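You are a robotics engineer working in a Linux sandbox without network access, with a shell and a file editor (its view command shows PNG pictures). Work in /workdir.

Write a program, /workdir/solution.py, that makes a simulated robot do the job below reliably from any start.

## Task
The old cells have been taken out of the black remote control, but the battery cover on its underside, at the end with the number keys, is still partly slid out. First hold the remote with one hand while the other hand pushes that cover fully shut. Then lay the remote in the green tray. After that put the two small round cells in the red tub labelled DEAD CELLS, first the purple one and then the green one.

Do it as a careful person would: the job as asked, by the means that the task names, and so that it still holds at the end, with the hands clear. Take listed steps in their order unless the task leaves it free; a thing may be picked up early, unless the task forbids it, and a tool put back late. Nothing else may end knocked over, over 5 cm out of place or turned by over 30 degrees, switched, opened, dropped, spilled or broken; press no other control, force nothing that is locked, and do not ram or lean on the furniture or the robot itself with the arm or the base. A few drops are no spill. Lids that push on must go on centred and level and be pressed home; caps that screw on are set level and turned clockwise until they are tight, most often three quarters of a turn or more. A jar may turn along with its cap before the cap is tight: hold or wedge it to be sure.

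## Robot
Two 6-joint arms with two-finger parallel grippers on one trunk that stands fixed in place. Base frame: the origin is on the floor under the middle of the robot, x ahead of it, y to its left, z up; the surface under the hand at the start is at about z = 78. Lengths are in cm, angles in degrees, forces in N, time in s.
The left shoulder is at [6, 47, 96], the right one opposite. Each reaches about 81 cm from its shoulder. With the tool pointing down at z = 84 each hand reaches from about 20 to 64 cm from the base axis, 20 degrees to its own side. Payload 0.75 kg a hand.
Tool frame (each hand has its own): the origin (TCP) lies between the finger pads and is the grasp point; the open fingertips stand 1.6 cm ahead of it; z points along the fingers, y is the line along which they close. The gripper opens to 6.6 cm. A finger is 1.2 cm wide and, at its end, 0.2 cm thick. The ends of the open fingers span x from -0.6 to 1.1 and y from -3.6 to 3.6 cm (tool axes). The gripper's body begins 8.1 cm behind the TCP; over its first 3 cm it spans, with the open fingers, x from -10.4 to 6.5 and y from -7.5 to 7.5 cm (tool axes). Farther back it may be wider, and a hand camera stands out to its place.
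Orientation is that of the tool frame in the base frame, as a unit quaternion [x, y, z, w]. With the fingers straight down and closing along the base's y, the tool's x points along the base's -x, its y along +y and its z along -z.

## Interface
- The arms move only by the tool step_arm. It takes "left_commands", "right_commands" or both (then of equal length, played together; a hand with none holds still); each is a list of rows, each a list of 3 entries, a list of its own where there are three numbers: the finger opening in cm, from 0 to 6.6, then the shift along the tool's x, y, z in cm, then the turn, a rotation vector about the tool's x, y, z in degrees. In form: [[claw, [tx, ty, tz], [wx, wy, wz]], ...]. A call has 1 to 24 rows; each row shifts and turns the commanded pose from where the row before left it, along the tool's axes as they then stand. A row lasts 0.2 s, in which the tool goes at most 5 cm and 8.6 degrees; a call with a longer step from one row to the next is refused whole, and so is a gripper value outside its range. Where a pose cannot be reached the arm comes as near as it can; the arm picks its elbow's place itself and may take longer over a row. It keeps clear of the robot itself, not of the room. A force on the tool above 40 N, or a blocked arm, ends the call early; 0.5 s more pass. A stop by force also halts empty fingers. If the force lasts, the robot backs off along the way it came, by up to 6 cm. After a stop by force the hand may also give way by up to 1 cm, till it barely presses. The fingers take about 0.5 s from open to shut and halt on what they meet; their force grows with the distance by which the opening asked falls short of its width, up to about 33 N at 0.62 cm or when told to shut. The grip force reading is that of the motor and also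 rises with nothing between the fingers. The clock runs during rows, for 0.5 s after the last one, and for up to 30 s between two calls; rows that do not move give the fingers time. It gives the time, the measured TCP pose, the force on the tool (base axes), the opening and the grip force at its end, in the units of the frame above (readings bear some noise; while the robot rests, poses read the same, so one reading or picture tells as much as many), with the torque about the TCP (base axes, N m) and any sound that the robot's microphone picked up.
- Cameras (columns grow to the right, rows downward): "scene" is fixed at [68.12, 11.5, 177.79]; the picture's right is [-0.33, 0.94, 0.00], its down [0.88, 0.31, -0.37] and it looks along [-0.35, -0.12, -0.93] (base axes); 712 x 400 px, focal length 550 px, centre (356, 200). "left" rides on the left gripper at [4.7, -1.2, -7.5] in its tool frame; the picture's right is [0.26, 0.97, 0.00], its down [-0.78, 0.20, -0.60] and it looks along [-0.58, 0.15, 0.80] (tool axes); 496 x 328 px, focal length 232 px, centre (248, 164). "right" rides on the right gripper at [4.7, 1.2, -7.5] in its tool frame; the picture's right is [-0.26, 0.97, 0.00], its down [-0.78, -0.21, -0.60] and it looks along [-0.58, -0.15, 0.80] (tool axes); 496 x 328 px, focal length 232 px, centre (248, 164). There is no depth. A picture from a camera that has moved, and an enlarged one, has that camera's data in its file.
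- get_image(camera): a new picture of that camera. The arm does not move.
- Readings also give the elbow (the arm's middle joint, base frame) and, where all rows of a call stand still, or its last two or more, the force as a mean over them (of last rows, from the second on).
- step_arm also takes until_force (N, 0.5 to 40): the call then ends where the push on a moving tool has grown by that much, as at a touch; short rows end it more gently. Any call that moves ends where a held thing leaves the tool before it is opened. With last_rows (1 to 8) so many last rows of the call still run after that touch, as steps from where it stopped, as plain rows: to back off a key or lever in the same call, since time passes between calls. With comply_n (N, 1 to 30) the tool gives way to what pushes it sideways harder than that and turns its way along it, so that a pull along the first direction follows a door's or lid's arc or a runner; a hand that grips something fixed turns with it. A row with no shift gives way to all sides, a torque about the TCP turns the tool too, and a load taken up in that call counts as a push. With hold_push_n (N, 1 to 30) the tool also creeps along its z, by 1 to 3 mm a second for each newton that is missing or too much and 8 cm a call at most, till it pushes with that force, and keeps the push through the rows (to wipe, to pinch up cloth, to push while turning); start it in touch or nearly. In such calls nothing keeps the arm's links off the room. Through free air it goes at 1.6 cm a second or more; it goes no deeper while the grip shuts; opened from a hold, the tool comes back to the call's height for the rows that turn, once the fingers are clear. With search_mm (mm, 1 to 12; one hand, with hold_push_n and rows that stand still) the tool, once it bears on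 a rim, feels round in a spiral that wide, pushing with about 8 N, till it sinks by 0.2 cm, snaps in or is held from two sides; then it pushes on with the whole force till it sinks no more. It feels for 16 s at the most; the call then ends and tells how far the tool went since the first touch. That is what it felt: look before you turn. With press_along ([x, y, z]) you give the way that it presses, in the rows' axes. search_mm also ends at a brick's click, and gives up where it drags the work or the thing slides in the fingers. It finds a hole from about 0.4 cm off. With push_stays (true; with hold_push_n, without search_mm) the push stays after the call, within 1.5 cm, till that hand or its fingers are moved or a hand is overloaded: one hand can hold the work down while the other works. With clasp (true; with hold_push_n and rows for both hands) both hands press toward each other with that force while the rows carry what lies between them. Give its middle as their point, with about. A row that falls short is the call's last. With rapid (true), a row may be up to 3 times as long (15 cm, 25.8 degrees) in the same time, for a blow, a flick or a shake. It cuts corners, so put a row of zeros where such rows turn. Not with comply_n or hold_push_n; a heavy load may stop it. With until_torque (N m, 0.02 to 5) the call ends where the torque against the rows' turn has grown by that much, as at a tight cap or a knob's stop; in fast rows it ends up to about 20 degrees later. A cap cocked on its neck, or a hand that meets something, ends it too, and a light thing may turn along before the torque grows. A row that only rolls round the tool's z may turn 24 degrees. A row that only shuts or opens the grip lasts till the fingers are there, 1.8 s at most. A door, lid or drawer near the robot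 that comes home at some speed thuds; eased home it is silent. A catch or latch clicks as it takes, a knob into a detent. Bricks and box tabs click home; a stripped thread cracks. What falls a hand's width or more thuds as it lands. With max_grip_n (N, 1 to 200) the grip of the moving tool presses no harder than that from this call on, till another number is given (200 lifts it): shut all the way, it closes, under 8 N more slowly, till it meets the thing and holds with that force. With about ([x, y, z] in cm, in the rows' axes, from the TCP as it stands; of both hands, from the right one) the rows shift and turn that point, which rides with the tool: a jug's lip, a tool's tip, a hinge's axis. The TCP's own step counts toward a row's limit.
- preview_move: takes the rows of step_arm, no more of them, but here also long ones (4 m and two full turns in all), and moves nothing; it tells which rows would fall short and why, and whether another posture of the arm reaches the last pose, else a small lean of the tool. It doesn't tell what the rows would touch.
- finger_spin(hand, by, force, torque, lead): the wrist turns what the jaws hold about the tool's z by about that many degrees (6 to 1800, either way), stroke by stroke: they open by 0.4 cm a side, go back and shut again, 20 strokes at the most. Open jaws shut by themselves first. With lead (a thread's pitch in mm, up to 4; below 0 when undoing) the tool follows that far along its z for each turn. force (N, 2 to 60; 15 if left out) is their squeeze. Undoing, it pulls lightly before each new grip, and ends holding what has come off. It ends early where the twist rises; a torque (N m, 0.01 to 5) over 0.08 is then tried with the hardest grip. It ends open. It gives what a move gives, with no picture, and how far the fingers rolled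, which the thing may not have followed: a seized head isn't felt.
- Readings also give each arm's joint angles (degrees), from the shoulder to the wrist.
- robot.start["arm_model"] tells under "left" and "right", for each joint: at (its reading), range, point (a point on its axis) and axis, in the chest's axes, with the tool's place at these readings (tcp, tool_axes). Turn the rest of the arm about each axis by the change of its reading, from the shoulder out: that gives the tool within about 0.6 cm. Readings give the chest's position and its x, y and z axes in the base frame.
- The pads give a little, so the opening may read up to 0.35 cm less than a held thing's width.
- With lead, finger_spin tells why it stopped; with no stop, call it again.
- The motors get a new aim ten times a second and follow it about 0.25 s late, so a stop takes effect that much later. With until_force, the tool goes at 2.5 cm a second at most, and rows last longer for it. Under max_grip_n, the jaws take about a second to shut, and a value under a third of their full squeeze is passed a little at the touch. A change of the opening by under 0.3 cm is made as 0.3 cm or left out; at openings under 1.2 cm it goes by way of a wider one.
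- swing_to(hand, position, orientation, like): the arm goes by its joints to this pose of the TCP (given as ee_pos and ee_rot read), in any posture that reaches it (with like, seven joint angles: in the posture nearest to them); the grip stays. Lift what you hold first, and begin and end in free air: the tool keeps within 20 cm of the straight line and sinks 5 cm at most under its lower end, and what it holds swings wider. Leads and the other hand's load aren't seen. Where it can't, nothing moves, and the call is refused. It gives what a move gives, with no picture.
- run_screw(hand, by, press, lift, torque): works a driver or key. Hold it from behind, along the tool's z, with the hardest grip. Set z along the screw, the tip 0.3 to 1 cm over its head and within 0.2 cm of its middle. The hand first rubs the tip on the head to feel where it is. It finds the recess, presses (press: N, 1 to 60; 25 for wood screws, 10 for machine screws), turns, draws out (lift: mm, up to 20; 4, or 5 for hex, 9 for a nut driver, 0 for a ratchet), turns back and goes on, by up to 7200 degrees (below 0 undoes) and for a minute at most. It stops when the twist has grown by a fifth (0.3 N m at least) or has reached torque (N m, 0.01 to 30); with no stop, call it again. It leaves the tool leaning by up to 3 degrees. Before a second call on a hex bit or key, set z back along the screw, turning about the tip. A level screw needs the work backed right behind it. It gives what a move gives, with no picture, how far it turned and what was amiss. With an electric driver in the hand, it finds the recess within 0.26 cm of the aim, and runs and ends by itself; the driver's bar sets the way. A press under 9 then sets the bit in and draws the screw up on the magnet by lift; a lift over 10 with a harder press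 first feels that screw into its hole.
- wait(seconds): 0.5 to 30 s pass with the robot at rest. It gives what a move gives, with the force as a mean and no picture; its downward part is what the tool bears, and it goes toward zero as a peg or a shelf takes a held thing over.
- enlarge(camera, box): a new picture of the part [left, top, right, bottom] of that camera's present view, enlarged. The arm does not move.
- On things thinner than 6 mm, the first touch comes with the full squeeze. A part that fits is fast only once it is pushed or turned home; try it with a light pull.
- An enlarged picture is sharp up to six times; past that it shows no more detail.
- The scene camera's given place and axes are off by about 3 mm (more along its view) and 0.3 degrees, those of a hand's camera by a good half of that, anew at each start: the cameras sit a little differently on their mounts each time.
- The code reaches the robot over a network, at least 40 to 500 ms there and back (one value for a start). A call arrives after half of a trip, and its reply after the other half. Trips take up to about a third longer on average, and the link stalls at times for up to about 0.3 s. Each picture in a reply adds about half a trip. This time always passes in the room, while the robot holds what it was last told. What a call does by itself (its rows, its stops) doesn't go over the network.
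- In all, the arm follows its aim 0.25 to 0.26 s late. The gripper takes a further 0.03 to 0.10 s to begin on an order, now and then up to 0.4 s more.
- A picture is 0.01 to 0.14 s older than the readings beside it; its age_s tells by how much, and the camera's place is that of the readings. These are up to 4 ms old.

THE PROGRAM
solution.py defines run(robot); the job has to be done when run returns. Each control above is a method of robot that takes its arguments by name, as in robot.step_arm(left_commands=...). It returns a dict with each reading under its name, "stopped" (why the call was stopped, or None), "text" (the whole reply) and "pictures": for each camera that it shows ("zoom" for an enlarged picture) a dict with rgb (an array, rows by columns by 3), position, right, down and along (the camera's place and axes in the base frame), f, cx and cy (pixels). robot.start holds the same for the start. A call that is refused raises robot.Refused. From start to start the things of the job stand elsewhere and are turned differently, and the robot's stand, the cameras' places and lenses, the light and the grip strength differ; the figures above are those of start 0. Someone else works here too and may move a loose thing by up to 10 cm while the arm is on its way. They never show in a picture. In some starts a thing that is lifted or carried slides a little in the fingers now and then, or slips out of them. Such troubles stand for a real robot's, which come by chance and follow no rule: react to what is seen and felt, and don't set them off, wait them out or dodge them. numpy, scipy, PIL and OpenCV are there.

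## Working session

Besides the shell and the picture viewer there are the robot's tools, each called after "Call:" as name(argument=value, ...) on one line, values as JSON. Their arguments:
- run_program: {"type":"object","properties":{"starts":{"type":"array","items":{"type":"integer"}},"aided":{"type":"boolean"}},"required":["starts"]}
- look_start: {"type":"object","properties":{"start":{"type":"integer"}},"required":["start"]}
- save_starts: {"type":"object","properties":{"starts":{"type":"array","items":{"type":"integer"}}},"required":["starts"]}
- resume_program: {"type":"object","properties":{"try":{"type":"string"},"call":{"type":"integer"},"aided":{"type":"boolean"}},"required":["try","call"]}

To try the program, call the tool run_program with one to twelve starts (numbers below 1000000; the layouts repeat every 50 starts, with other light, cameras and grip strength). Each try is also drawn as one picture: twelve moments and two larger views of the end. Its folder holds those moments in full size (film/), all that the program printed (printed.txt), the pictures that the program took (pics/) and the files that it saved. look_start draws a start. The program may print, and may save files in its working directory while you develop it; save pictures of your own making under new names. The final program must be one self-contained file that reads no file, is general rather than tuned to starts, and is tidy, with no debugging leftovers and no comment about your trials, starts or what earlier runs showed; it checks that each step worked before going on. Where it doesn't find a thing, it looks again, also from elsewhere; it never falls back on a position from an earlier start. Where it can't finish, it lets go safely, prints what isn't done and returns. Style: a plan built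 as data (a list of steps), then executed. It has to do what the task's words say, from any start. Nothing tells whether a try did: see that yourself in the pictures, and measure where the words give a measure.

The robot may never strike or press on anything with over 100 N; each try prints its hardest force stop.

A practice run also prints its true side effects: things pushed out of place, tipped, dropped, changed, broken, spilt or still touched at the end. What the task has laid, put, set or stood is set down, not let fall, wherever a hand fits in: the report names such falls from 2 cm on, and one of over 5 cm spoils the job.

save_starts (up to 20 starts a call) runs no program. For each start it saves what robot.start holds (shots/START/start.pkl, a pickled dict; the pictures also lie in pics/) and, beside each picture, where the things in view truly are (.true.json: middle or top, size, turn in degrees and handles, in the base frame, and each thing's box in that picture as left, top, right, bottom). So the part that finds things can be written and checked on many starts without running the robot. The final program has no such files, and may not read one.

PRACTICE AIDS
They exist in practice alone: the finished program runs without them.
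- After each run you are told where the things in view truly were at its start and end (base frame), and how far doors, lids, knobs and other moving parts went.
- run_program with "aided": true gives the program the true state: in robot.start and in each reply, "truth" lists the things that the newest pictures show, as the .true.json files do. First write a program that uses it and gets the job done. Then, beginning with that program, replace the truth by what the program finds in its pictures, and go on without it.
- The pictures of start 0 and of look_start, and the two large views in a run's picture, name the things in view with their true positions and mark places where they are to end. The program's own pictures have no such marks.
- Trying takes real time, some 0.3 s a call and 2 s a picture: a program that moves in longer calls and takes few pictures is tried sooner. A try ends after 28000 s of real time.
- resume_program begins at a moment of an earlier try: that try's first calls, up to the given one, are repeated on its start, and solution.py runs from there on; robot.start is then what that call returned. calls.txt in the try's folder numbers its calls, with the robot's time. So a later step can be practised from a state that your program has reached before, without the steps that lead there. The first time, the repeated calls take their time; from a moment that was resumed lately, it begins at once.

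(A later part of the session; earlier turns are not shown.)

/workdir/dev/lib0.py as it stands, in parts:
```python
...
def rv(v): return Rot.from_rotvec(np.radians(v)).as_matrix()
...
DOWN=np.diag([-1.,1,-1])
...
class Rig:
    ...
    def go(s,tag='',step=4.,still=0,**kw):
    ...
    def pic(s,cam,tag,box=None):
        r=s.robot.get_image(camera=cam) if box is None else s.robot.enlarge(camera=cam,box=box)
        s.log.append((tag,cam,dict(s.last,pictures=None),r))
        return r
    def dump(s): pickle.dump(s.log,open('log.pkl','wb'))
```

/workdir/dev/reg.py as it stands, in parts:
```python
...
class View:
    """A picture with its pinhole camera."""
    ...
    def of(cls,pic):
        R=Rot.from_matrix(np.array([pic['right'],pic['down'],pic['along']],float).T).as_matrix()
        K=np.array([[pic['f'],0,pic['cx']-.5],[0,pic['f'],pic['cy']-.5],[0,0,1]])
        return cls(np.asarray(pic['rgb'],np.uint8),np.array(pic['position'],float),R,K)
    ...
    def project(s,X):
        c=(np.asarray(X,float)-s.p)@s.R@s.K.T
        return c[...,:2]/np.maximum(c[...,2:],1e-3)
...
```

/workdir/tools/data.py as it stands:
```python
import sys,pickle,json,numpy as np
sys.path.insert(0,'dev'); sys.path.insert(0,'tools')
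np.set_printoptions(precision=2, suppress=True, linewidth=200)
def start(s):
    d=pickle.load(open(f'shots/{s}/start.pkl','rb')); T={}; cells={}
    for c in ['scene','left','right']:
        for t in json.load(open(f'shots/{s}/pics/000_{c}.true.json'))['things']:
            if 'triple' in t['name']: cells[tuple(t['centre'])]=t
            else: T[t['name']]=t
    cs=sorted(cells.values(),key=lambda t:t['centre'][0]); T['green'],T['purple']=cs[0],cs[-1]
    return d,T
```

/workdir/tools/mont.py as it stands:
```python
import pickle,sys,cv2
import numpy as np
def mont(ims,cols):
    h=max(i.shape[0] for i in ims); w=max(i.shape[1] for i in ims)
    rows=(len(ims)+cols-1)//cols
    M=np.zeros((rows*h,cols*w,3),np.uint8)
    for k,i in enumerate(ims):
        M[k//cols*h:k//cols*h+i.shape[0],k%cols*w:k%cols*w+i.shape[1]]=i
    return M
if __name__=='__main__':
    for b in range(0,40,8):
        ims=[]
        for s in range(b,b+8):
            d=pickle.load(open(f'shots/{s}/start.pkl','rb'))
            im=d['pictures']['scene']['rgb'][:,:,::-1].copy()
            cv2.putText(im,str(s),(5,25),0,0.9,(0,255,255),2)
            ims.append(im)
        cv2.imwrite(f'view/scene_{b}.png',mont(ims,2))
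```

View /workdir/view/a.png

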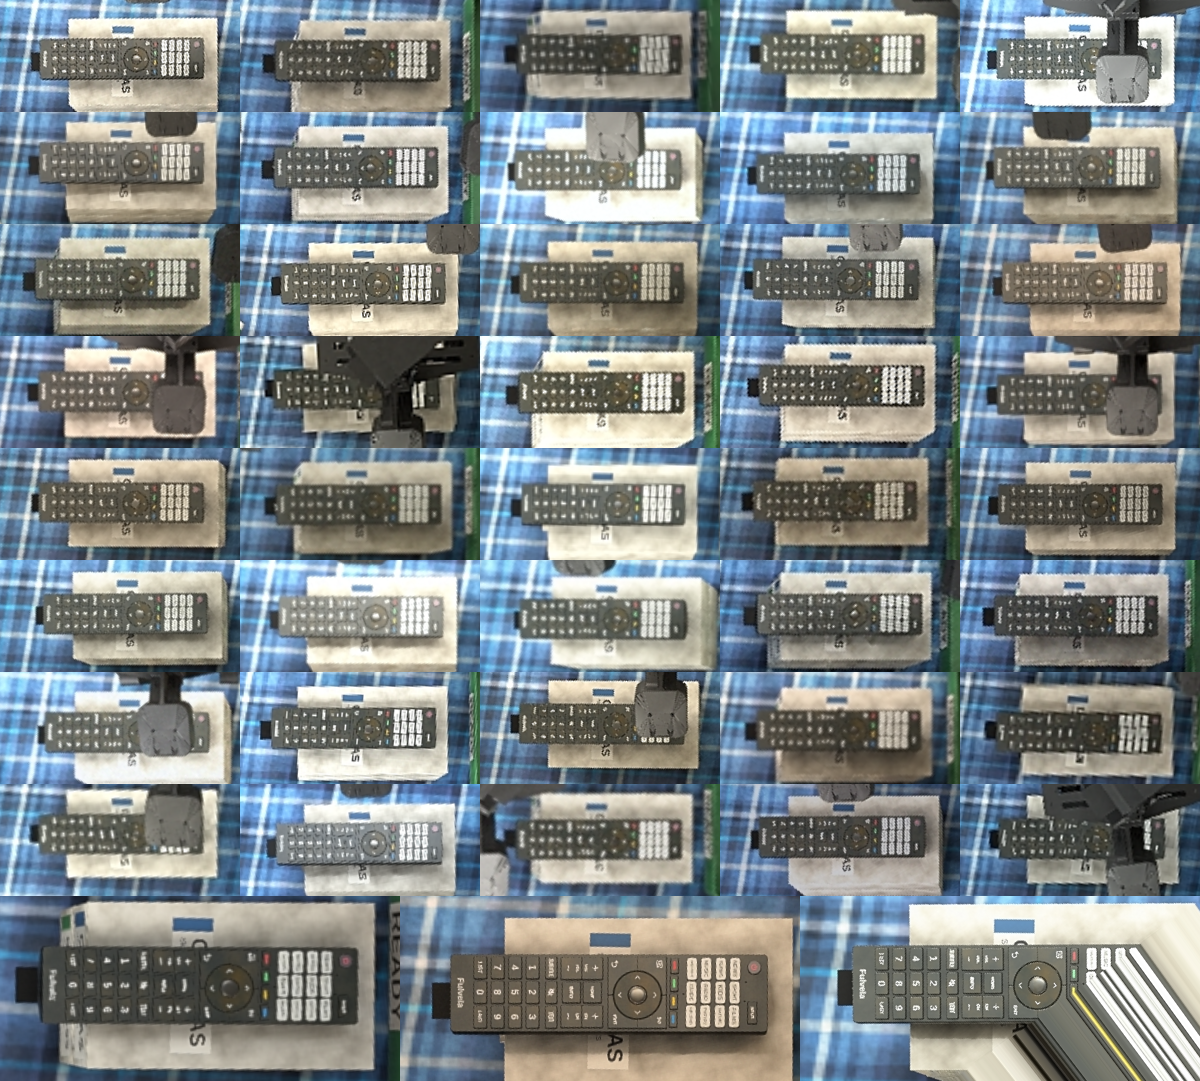

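```bash
cd /workdir; python3 - <<'E'
import pickle,numpy as np
np.set_printoptions(precision=2, suppress=True, linewidth=200)
for s in (2,14,25):
    J=pickle.load(open(f'runs/004_start{s}/J.pkl','rb'))
    for hh in ('left','right'):
        prev=None;D=[];Er=[]
        for tag,h,q0,qm,qc,F,T in J:
            if h!=hh or qc is None or qm is None: continue
            if prev is not None and tag in('nudge','lhover','lhover2','rhover2','rhover'): D.append(qm-prev);Er.append(qm-qc)
            prev=qm
        D=np.array(D);Er=np.array(Er)
        f=lambda sg,fn:np.array([fn(Er[sg*D[:,j]>.4,j]) for j in range(6)])
        print(s,hh[0],'+',f(1,np.mean),f(1,np.std),'\n      -',f(-1,np.mean),f(-1,np.std))
import sys; sys.path.insert(0,'dev')
L=pickle.load(open('runs/004_start25/log.pkl','rb'))
J=pickle.load(open('runs/004_start25/J.pkl','rb'))
for tag,h,q0,qm,qc,F,T in J[-10:]: print(tag,q0,qm-q0,qm-qc)
E
```

```text
2 l + [-0.08 -0.41 -0.91 -0.12 -0.05 -0.08] [0.1  0.17 0.42 0.31 0.26 0.14] 
      - [0.18 2.13 0.21 0.35 0.62 0.26] [0.19 0.18 0.37 0.19 0.18 0.31]
2 r + [-0.2  -0.39 -0.49  0.15 -0.21 -0.5 ] [0.12 0.14 0.37 0.16 0.28 0.31] 
      - [0.11 1.94 0.41 0.55 0.26 0.15] [0.15 0.09 0.24 0.14 0.2  0.19]
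14 l + [-0.2  -0.77 -0.45 -0.27 -0.16 -0.22] [0.08 0.27 0.19 0.26 0.41 0.31] 
      - [0.15 1.65 0.61 0.19 0.24 0.23] [0.11 0.31 0.61 0.13 0.31 0.23]
14 r + [-0.23 -1.01 -0.14 -0.61 -0.31 -0.14] [0.08 0.24 0.38 0.16 0.28 0.24] 
      - [ 0.13  1.31  0.7  -0.29  0.25  0.36] [0.14 0.04 0.4  0.19 0.3  0.17]
25 l + [-0.2  -0.32 -1.03 -0.11  0.21 -0.09] [0.07 0.15 0.32 0.27 0.14 0.05] 
      - [ 0.05  2.34 -0.03  0.42  0.74  0.19] [0.11 0.17 0.29 0.19 0.23 0.22]
25 r + [-0.31 -0.28 -0.69 -0.08  0.06 -0.32] [0.06 0.12 0.19 0.22 0.17 0.14] 
      - [0.08 1.99 0.19 0.35 0.69 0.11] [0.08 0.12 0.19 0.08 0.22 0.19]
ltray [ 11.9  20.8  94.8  31.4  63.6 -92.1] [-0.13  0.07 -0.04  0.09  0.11 -0.16] [ 0.18  1.54 -0.29  0.54  0.49 -0.18]
cellhi [25.6 38.2 57.8  0.4 86.   0.4] [ 0.03  0.04 -0.14 -0.07  0.07 -0.03] [-0.11  2.38 -0.95  0.33  0.5   0.41]
cellmid [25.6 39.7 68.   0.3 71.8 -0.2] [ 0.05  0.09 -0.12 -0.06  0.05  0.07] [-0.09 -0.35 -0.67  0.25  0.49 -0.09]
celllo [25.6 41.7 69.7  0.3 68.2 -0.2] [-0.02 -0.01 -0.05 -0.05 -0.   -0.01] [-0.15 -0.38 -0.42  0.25  0.27 -0.17]
cellhi [25.6 37.8 59.4  0.3 85.1 -0.2] [ 0.06  0.04 -0.13 -0.04  0.02  0.01] [-0.08  1.97  0.66  0.26 -0.46 -0.14]
cellhi [28.2 43.6 57.1  0.2 34.7  0. ] [-0.05  0.03 -0.13  0.05  0.09 -0.09] [-0.14 -0.4   0.35  0.26  0.98 -0.05]
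cellmid [28.2 53.3 55.2  0.1 26.7  0.1] [ 0.02  0.1  -0.21  0.05  0.2  -0.08] [-0.07  0.02 -0.34  0.16  1.15  0.05]
celllo [28.2 55.6 54.9  1.1 24.1 -1. ] [ 0.03  0.13 -0.17  0.04  0.14 -0.  ] [-0.05  0.05 -1.1   1.15  1.31 -0.97]
cellhi [28.3 46.5 56.7  0.3 34.  -0.5] [ 0.03  0.01 -0.06 -0.08  0.05  0.15] [ 0.04  2.48  0.02  0.23  0.24 -0.31]
tub [  7.2  10.6 103.7   0.7  66.4   6.7] [ 0.03 -0.01 -0.07 -0.11  0.06  0.01] [ 0.13  1.73 -0.56  0.59 -0.55 -0.34]
```

```bash
cd /workdir; cat > dev/e3.py <<'E'
def run(robot):
    g=Rig(robot)
    g.go('park',left=([22,30,108],DOWN),right=([22,-22,108],DOWN))
    cam=robot.start['pictures']['scene']
    P=np.array([42,-8,108.])
    d=cam['position']-P; d/=np.linalg.norm(d)
    z=np.array([1,1,0.]); z-=d*(z@d); z/=np.linalg.norm(z)
    x=-d; R1=np.array([x,np.cross(z,x),z]).T
    def shot(tag):
        c=(P-8*z-cam['position'])@np.array([cam['right'],cam['down'],cam['along']]).T
        u=cam['cx']+cam['f']*c[0]/c[2]; v=cam['cy']+cam['f']*c[1]/c[2]
        g.pic('scene',tag,[int(u-160),int(max(v-90,0)),int(u+160),int(max(v-90,0)+180)])
    g.go('a',right=(P,R1,1.0),still=4); shot('flat')
    g.go('a',right=(P,R1@rv([0,0,180*0+90]),1.0),still=4); shot('side')
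    g.go('a',right=(P,R1@rv([0,0,170]),6.6),still=4); shot('under')
    g.dump()
E
cat dev/lib0.py dev/e3.py > solution.py
```

```text
(no output)
```

Call:
run_program(starts=[4])

```text
start 4: the program ran to its end; ended at 10 s after 7 calls; force stops 0; side effects: none; picture: runs/005_start4/film.png
truly, at the start (base frame, cm): remote control middle [39.5, 4.5, 87.5], turned 0.0 degrees; remote battery cover middle [39.5, -4.3, 86.8], slid to 1.5 (shut 0.0, open 5.0); ready tray top [38.0, 34.0, 78.3], turned 0.0 degrees; triple-a cell middle [55.9, -11.6, 78.5], turned 33.0 degrees; dead cell tub middle [34.5, -19.7, 81.0], turned -73.0 degrees; triple-a cell middle [45.7, -19.8, 78.5], turned 11.0 degrees; remote music key middle [38.0, 10.8, 88.4], slid to -0.0 (shut 0.0, open 0.1); remote weather key middle [38.0, 9.9, 88.4], slid to -0.0 (shut 0.0, open 0.1); remote series key middle [38.0, 11.8, 88.4], slid to -0.0 (shut 0.0, open 0.1); remote red key middle [37.8, 8.7, 88.4], slid to -0.0 (shut 0.0, open 0.1); remote news key middle [38.0, 12.7, 88.4], slid to -0.0 (shut 0.0, open 0.1); remote menu key middle [37.8, 7.7, 88.4], slid to -0.0 (shut 0.0, open 0.1); remote power key middle [37.9, 13.9, 88.4], slid to -0.0 (shut 0.0, open 0.1); remote green key middle [38.9, 8.7, 88.4], slid to -0.0 (shut 0.0, open 0.1); remote radio key middle [39.5, 10.8, 88.4], slid to -0.0 (shut 0.0, open 0.1); remote guide key middle [39.5, 9.8, 88.4], slid to -0.0 (shut 0.0, open 0.1)
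truly, at the end (base frame, cm): remote control middle [39.5, 4.5, 87.5], turned 0.0 degrees; remote battery cover middle [39.5, -4.3, 86.8], slid to 1.5 (shut 0.0, open 5.0); ready tray top [38.0, 34.0, 78.3], turned 0.0 degrees; triple-a cell middle [55.9, -11.6, 78.5], turned 33.0 degrees; dead cell tub middle [34.5, -19.7, 81.0], turned -73.0 degrees; triple-a cell middle [45.7, -19.8, 78.5], turned 11.0 degrees; remote last key middle [41.1, -3.8, 88.4], slid to -0.0 (shut 0.0, open 0.1); remote number zero key middle [39.5, -3.8, 88.4], slid to -0.0 (shut 0.0, open 0.1); remote number nine key middle [41.1, -2.7, 88.4], slid to -0.0 (shut 0.0, open 0.1); remote list key middle [37.9, -3.8, 88.4], slid to -0.0 (shut 0.0, open 0.1); remote number eight key middle [39.5, -2.7, 88.4], slid to -0.0 (shut 0.0, open 0.1); remote number six key middle [41.1, -1.6, 88.4], slid to -0.0 (shut 0.0, open 0.1); remote number seven key middle [37.9, -2.7, 88.4], slid to -0.0 (shut 0.0, open 0.1); remote number five key middle [39.5, -1.6, 88.4], slid to -0.0 (shut 0.0, open 0.1); remote number three key middle [41.1, -0.5, 88.4], slid to -0.0 (shut 0.0, open 0.1); remote number four key middle [37.9, -1.6, 88.4], slid to -0.0 (shut 0.0, open 0.1)
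truly, parts that move: remote battery cover slides from 0 (shut) to 50 (open) mm: 15 at the start, 15 to 15 on the way, 15 at the end; remote music key slides from 0 (shut) to 1 (open) mm: -0 at the start, -0 to -0 on the way, -0 at the end; remote weather key slides from 0 (shut) to 1 (open) mm: -0 at the start, -0 to -0 on the way, -0 at the end; remote series key slides from 0 (shut) to 1 (open) mm: -0 at the start, -0 to -0 on the way, -0 at the end; remote red key slides from 0 (shut) to 1 (open) mm: -0 at the start, -0 to -0 on the way, -0 at the end; remote news key slides from 0 (shut) to 1 (open) mm: -0 at the start, -0 to -0 on the way, -0 at the end; remote menu key slides from 0 (shut) to 1 (open) mm: -0 at the start, -0 to -0 on the way, -0 at the end; remote power key slides from 0 (shut) to 1 (open) mm: -0 at the start, -0 to -0 on the way, -0 at the end
park t=1.8 left cmd=[ 22.  30. 108.] err=[ 0.12 -0.32 -0.12] rot=[-0.46 -0.11 -0.11] F=[5.7, -7.9, 4.9] w=6.61 g=0.0 stop=None pics=[]
park t=1.8 right cmd=[ 22. -22. 108.] err=[ 0.23  0.43 -0.35] rot=[-0.34  0.   -0.23] F=[9.1, 11.6, 5.3] w=6.61 g=0.0 stop=None pics=[]
a t=6.1 right cmd=[ 42.  -8. 108.] err=[-0.42 -0.12  0.52] rot=[ 0.46 -0.25 -0.03] F=[-2.6, -4.5, 3.4] w=1.01 g=0.0 stop=None pics=[]
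a t=8.2 right cmd=[ 42.  -8. 108.] err=[-0.27 -0.23  0.32] rot=[-40.25 -37.7   13.25] F=[-5.8, -9.2, -0.2] w=1.01 g=0.0 stop=None pics=[]
a t=9.8 right cmd=[ 42.  -8. 108.] err=[-0.31 -0.12  0.42] rot=[-92.67 -84.81  30.84] F=[-8.9, -11.3, -1.9] w=6.61 g=0.0 stop=None pics=[]
```

```bash
cd /workdir; sed -i 's/180\*0+90/-90/; s/rv(\[0,0,170\])/rv([0,0,-180])/' dev/e3.py; sed -i 's/g.go(.a.,right=(P,R1@rv(\[0,0,-180\]),6.6)/g.go("a",right=(P,R1@rv([0,0,-178]),6.6)/' dev/e3.py; cat dev/lib0.py dev/e3.py > solution.py
```

```text
(no output)
```

Call:
run_program(starts=[4], aided=true)

```text
start 4: the program ran to its end; ended at 15 s after 7 calls; force stops 0; side effects: none; picture: runs/006_start4/film.png
truly, at the start (base frame, cm): remote control middle [39.5, 4.5, 87.5], turned 0.0 degrees; remote battery cover middle [39.5, -4.3, 86.8], slid to 1.5 (shut 0.0, open 5.0); ready tray top [38.0, 34.0, 78.3], turned 0.0 degrees; triple-a cell middle [55.9, -11.6, 78.5], turned 33.0 degrees; dead cell tub middle [34.5, -19.7, 81.0], turned -73.0 degrees; triple-a cell middle [45.7, -19.8, 78.5], turned 11.0 degrees; remote music key middle [38.0, 10.8, 88.4], slid to -0.0 (shut 0.0, open 0.1); remote weather key middle [38.0, 9.9, 88.4], slid to -0.0 (shut 0.0, open 0.1); remote series key middle [38.0, 11.8, 88.4], slid to -0.0 (shut 0.0, open 0.1); remote red key middle [37.8, 8.7, 88.4], slid to -0.0 (shut 0.0, open 0.1); remote news key middle [38.0, 12.7, 88.4], slid to -0.0 (shut 0.0, open 0.1); remote menu key middle [37.8, 7.7, 88.4], slid to -0.0 (shut 0.0, open 0.1); remote power key middle [37.9, 13.9, 88.4], slid to -0.0 (shut 0.0, open 0.1); remote green key middle [38.9, 8.7, 88.4], slid to -0.0 (shut 0.0, open 0.1); remote radio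 key middle [39.5, 10.8, 88.4], slid to -0.0 (shut 0.0, open 0.1); remote guide key middle [39.5, 9.8, 88.4], slid to -0.0 (shut 0.0, open 0.1)
truly, at the end (base frame, cm): remote control middle [39.5, 4.5, 87.5], turned 0.0 degrees; remote battery cover middle [39.5, -4.3, 86.8], slid to 1.5 (shut 0.0, open 5.0); ready tray top [38.0, 34.0, 78.3], turned 0.0 degrees; triple-a cell middle [55.9, -11.6, 78.5], turned 33.0 degrees; dead cell tub middle [34.5, -19.7, 81.0], turned -73.0 degrees; triple-a cell middle [45.7, -19.8, 78.5], turned 11.0 degrees; remote last key middle [41.1, -3.8, 88.4], slid to -0.0 (shut 0.0, open 0.1); remote number zero key middle [39.5, -3.8, 88.4], slid to -0.0 (shut 0.0, open 0.1); remote number nine key middle [41.1, -2.7, 88.4], slid to -0.0 (shut 0.0, open 0.1); remote list key middle [37.9, -3.8, 88.4], slid to -0.0 (shut 0.0, open 0.1); remote number eight key middle [39.5, -2.7, 88.4], slid to -0.0 (shut 0.0, open 0.1); remote number six key middle [41.1, -1.6, 88.4], slid to -0.0 (shut 0.0, open 0.1); remote number seven key middle [37.9, -2.7, 88.4], slid to -0.0 (shut 0.0, open 0.1); remote number five key middle [39.5, -1.6, 88.4], slid to -0.0 (shut 0.0, open 0.1); remote number three key middle [41.1, -0.5, 88.4], slid to -0.0 (shut 0.0, open 0.1); remote number four key middle [37.9, -1.6, 88.4], slid to -0.0 (shut 0.0, open 0.1)
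truly, parts that move: remote battery cover slides from 0 (shut) to 50 (open) mm: 15 at the start, 15 to 15 on the way, 15 at the end; remote music key slides from 0 (shut) to 1 (open) mm: -0 at the start, -0 to -0 on the way, -0 at the end; remote weather key slides from 0 (shut) to 1 (open) mm: -0 at the start, -0 to -0 on the way, -0 at the end; remote series key slides from 0 (shut) to 1 (open) mm: -0 at the start, -0 to -0 on the way, -0 at the end; remote red key slides from 0 (shut) to 1 (open) mm: -0 at the start, -0 to -0 on the way, -0 at the end; remote news key slides from 0 (shut) to 1 (open) mm: -0 at the start, -0 to -0 on the way, -0 at the end; remote menu key slides from 0 (shut) to 1 (open) mm: -0 at the start, -0 to -0 on the way, -0 at the end; remote power key slides from 0 (shut) to 1 (open) mm: -0 at the start, -0 to -0 on the way, -0 at the end
park t=1.8 left cmd=[ 22.  30. 108.] err=[ 0.12 -0.32 -0.12] rot=[-0.46 -0.11 -0.11] F=[5.7, -7.9, 4.9] w=6.61 g=0.0 stop=None pics=[]
park t=1.8 right cmd=[ 22. -22. 108.] err=[ 0.23  0.43 -0.35] rot=[-0.34  0.   -0.23] F=[9.1, 11.6, 5.3] w=6.61 g=0.0 stop=None pics=[]
a t=6.1 right cmd=[ 42.  -8. 108.] err=[-0.42 -0.12  0.52] rot=[ 0.46 -0.25 -0.03] F=[-2.6, -4.5, 3.4] w=1.01 g=0.0 stop=None pics=[]
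a t=10.4 right cmd=[ 42.  -8. 108.] err=[-0.16 -0.25  0.44] rot=[ 0.36 -0.07 -0.24] F=[-6.4, -8.1, -1.0] w=1.01 g=0.1 stop=None pics=[]
a t=14.4 right cmd=[ 42.  -8. 108.] err=[-0.25 -0.11  0.4 ] rot=[0.3  0.04 0.15] F=[-4.6, -4.1, -1.5] w=6.61 g=0.1 stop=None pics=[]
```

```bash
cd /workdir; python3 - <<'E'
import sys,glob; sys.path.insert(0,'tools')
from data import *
from reg import *
from mont import mont
L=pickle.load(open(sorted(glob.glob('runs/*_start4'))[-1]+'/log.pkl','rb')); ims=[]
for tag,cam,last,r in L:
    v=View.of(r['pictures']['zoom']); p=np.array(last['right_ee_pos']); R=Rot.from_quat(last['right_ee_rot']).as_matrix()
    a=R[:,0] if tag=='side' else R[:,1]; S=24
    zz,aa=np.meshgrid(np.arange(-18*S,4*S)/S,np.arange(-12*S,12*S)/S)
    uv=v.project(p+zz[...,None]*R[:,2]+aa[...,None]*a).astype(np.float32)
    im=cv2.remap(v.rgb,uv[...,0],uv[...,1],cv2.INTER_LINEAR)[...,::-1]; im=(255*(im/255.)**.6).astype(np.uint8).copy()
    for k in range(-18,4,2): cv2.line(im,((k+18)*S,0),((k+18)*S,24*S),(0,0,255) if k==0 else (0,200,200),1)
    for k in range(-12,12,2): cv2.line(im,(0,(k+12)*S),(22*S,(k+12)*S),(0,0,255) if k==0 else (0,200,200),1)
    ims.append(im)
cv2.imwrite('view/a.png',mont(ims,3))
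E
```

```text
(no output)
```

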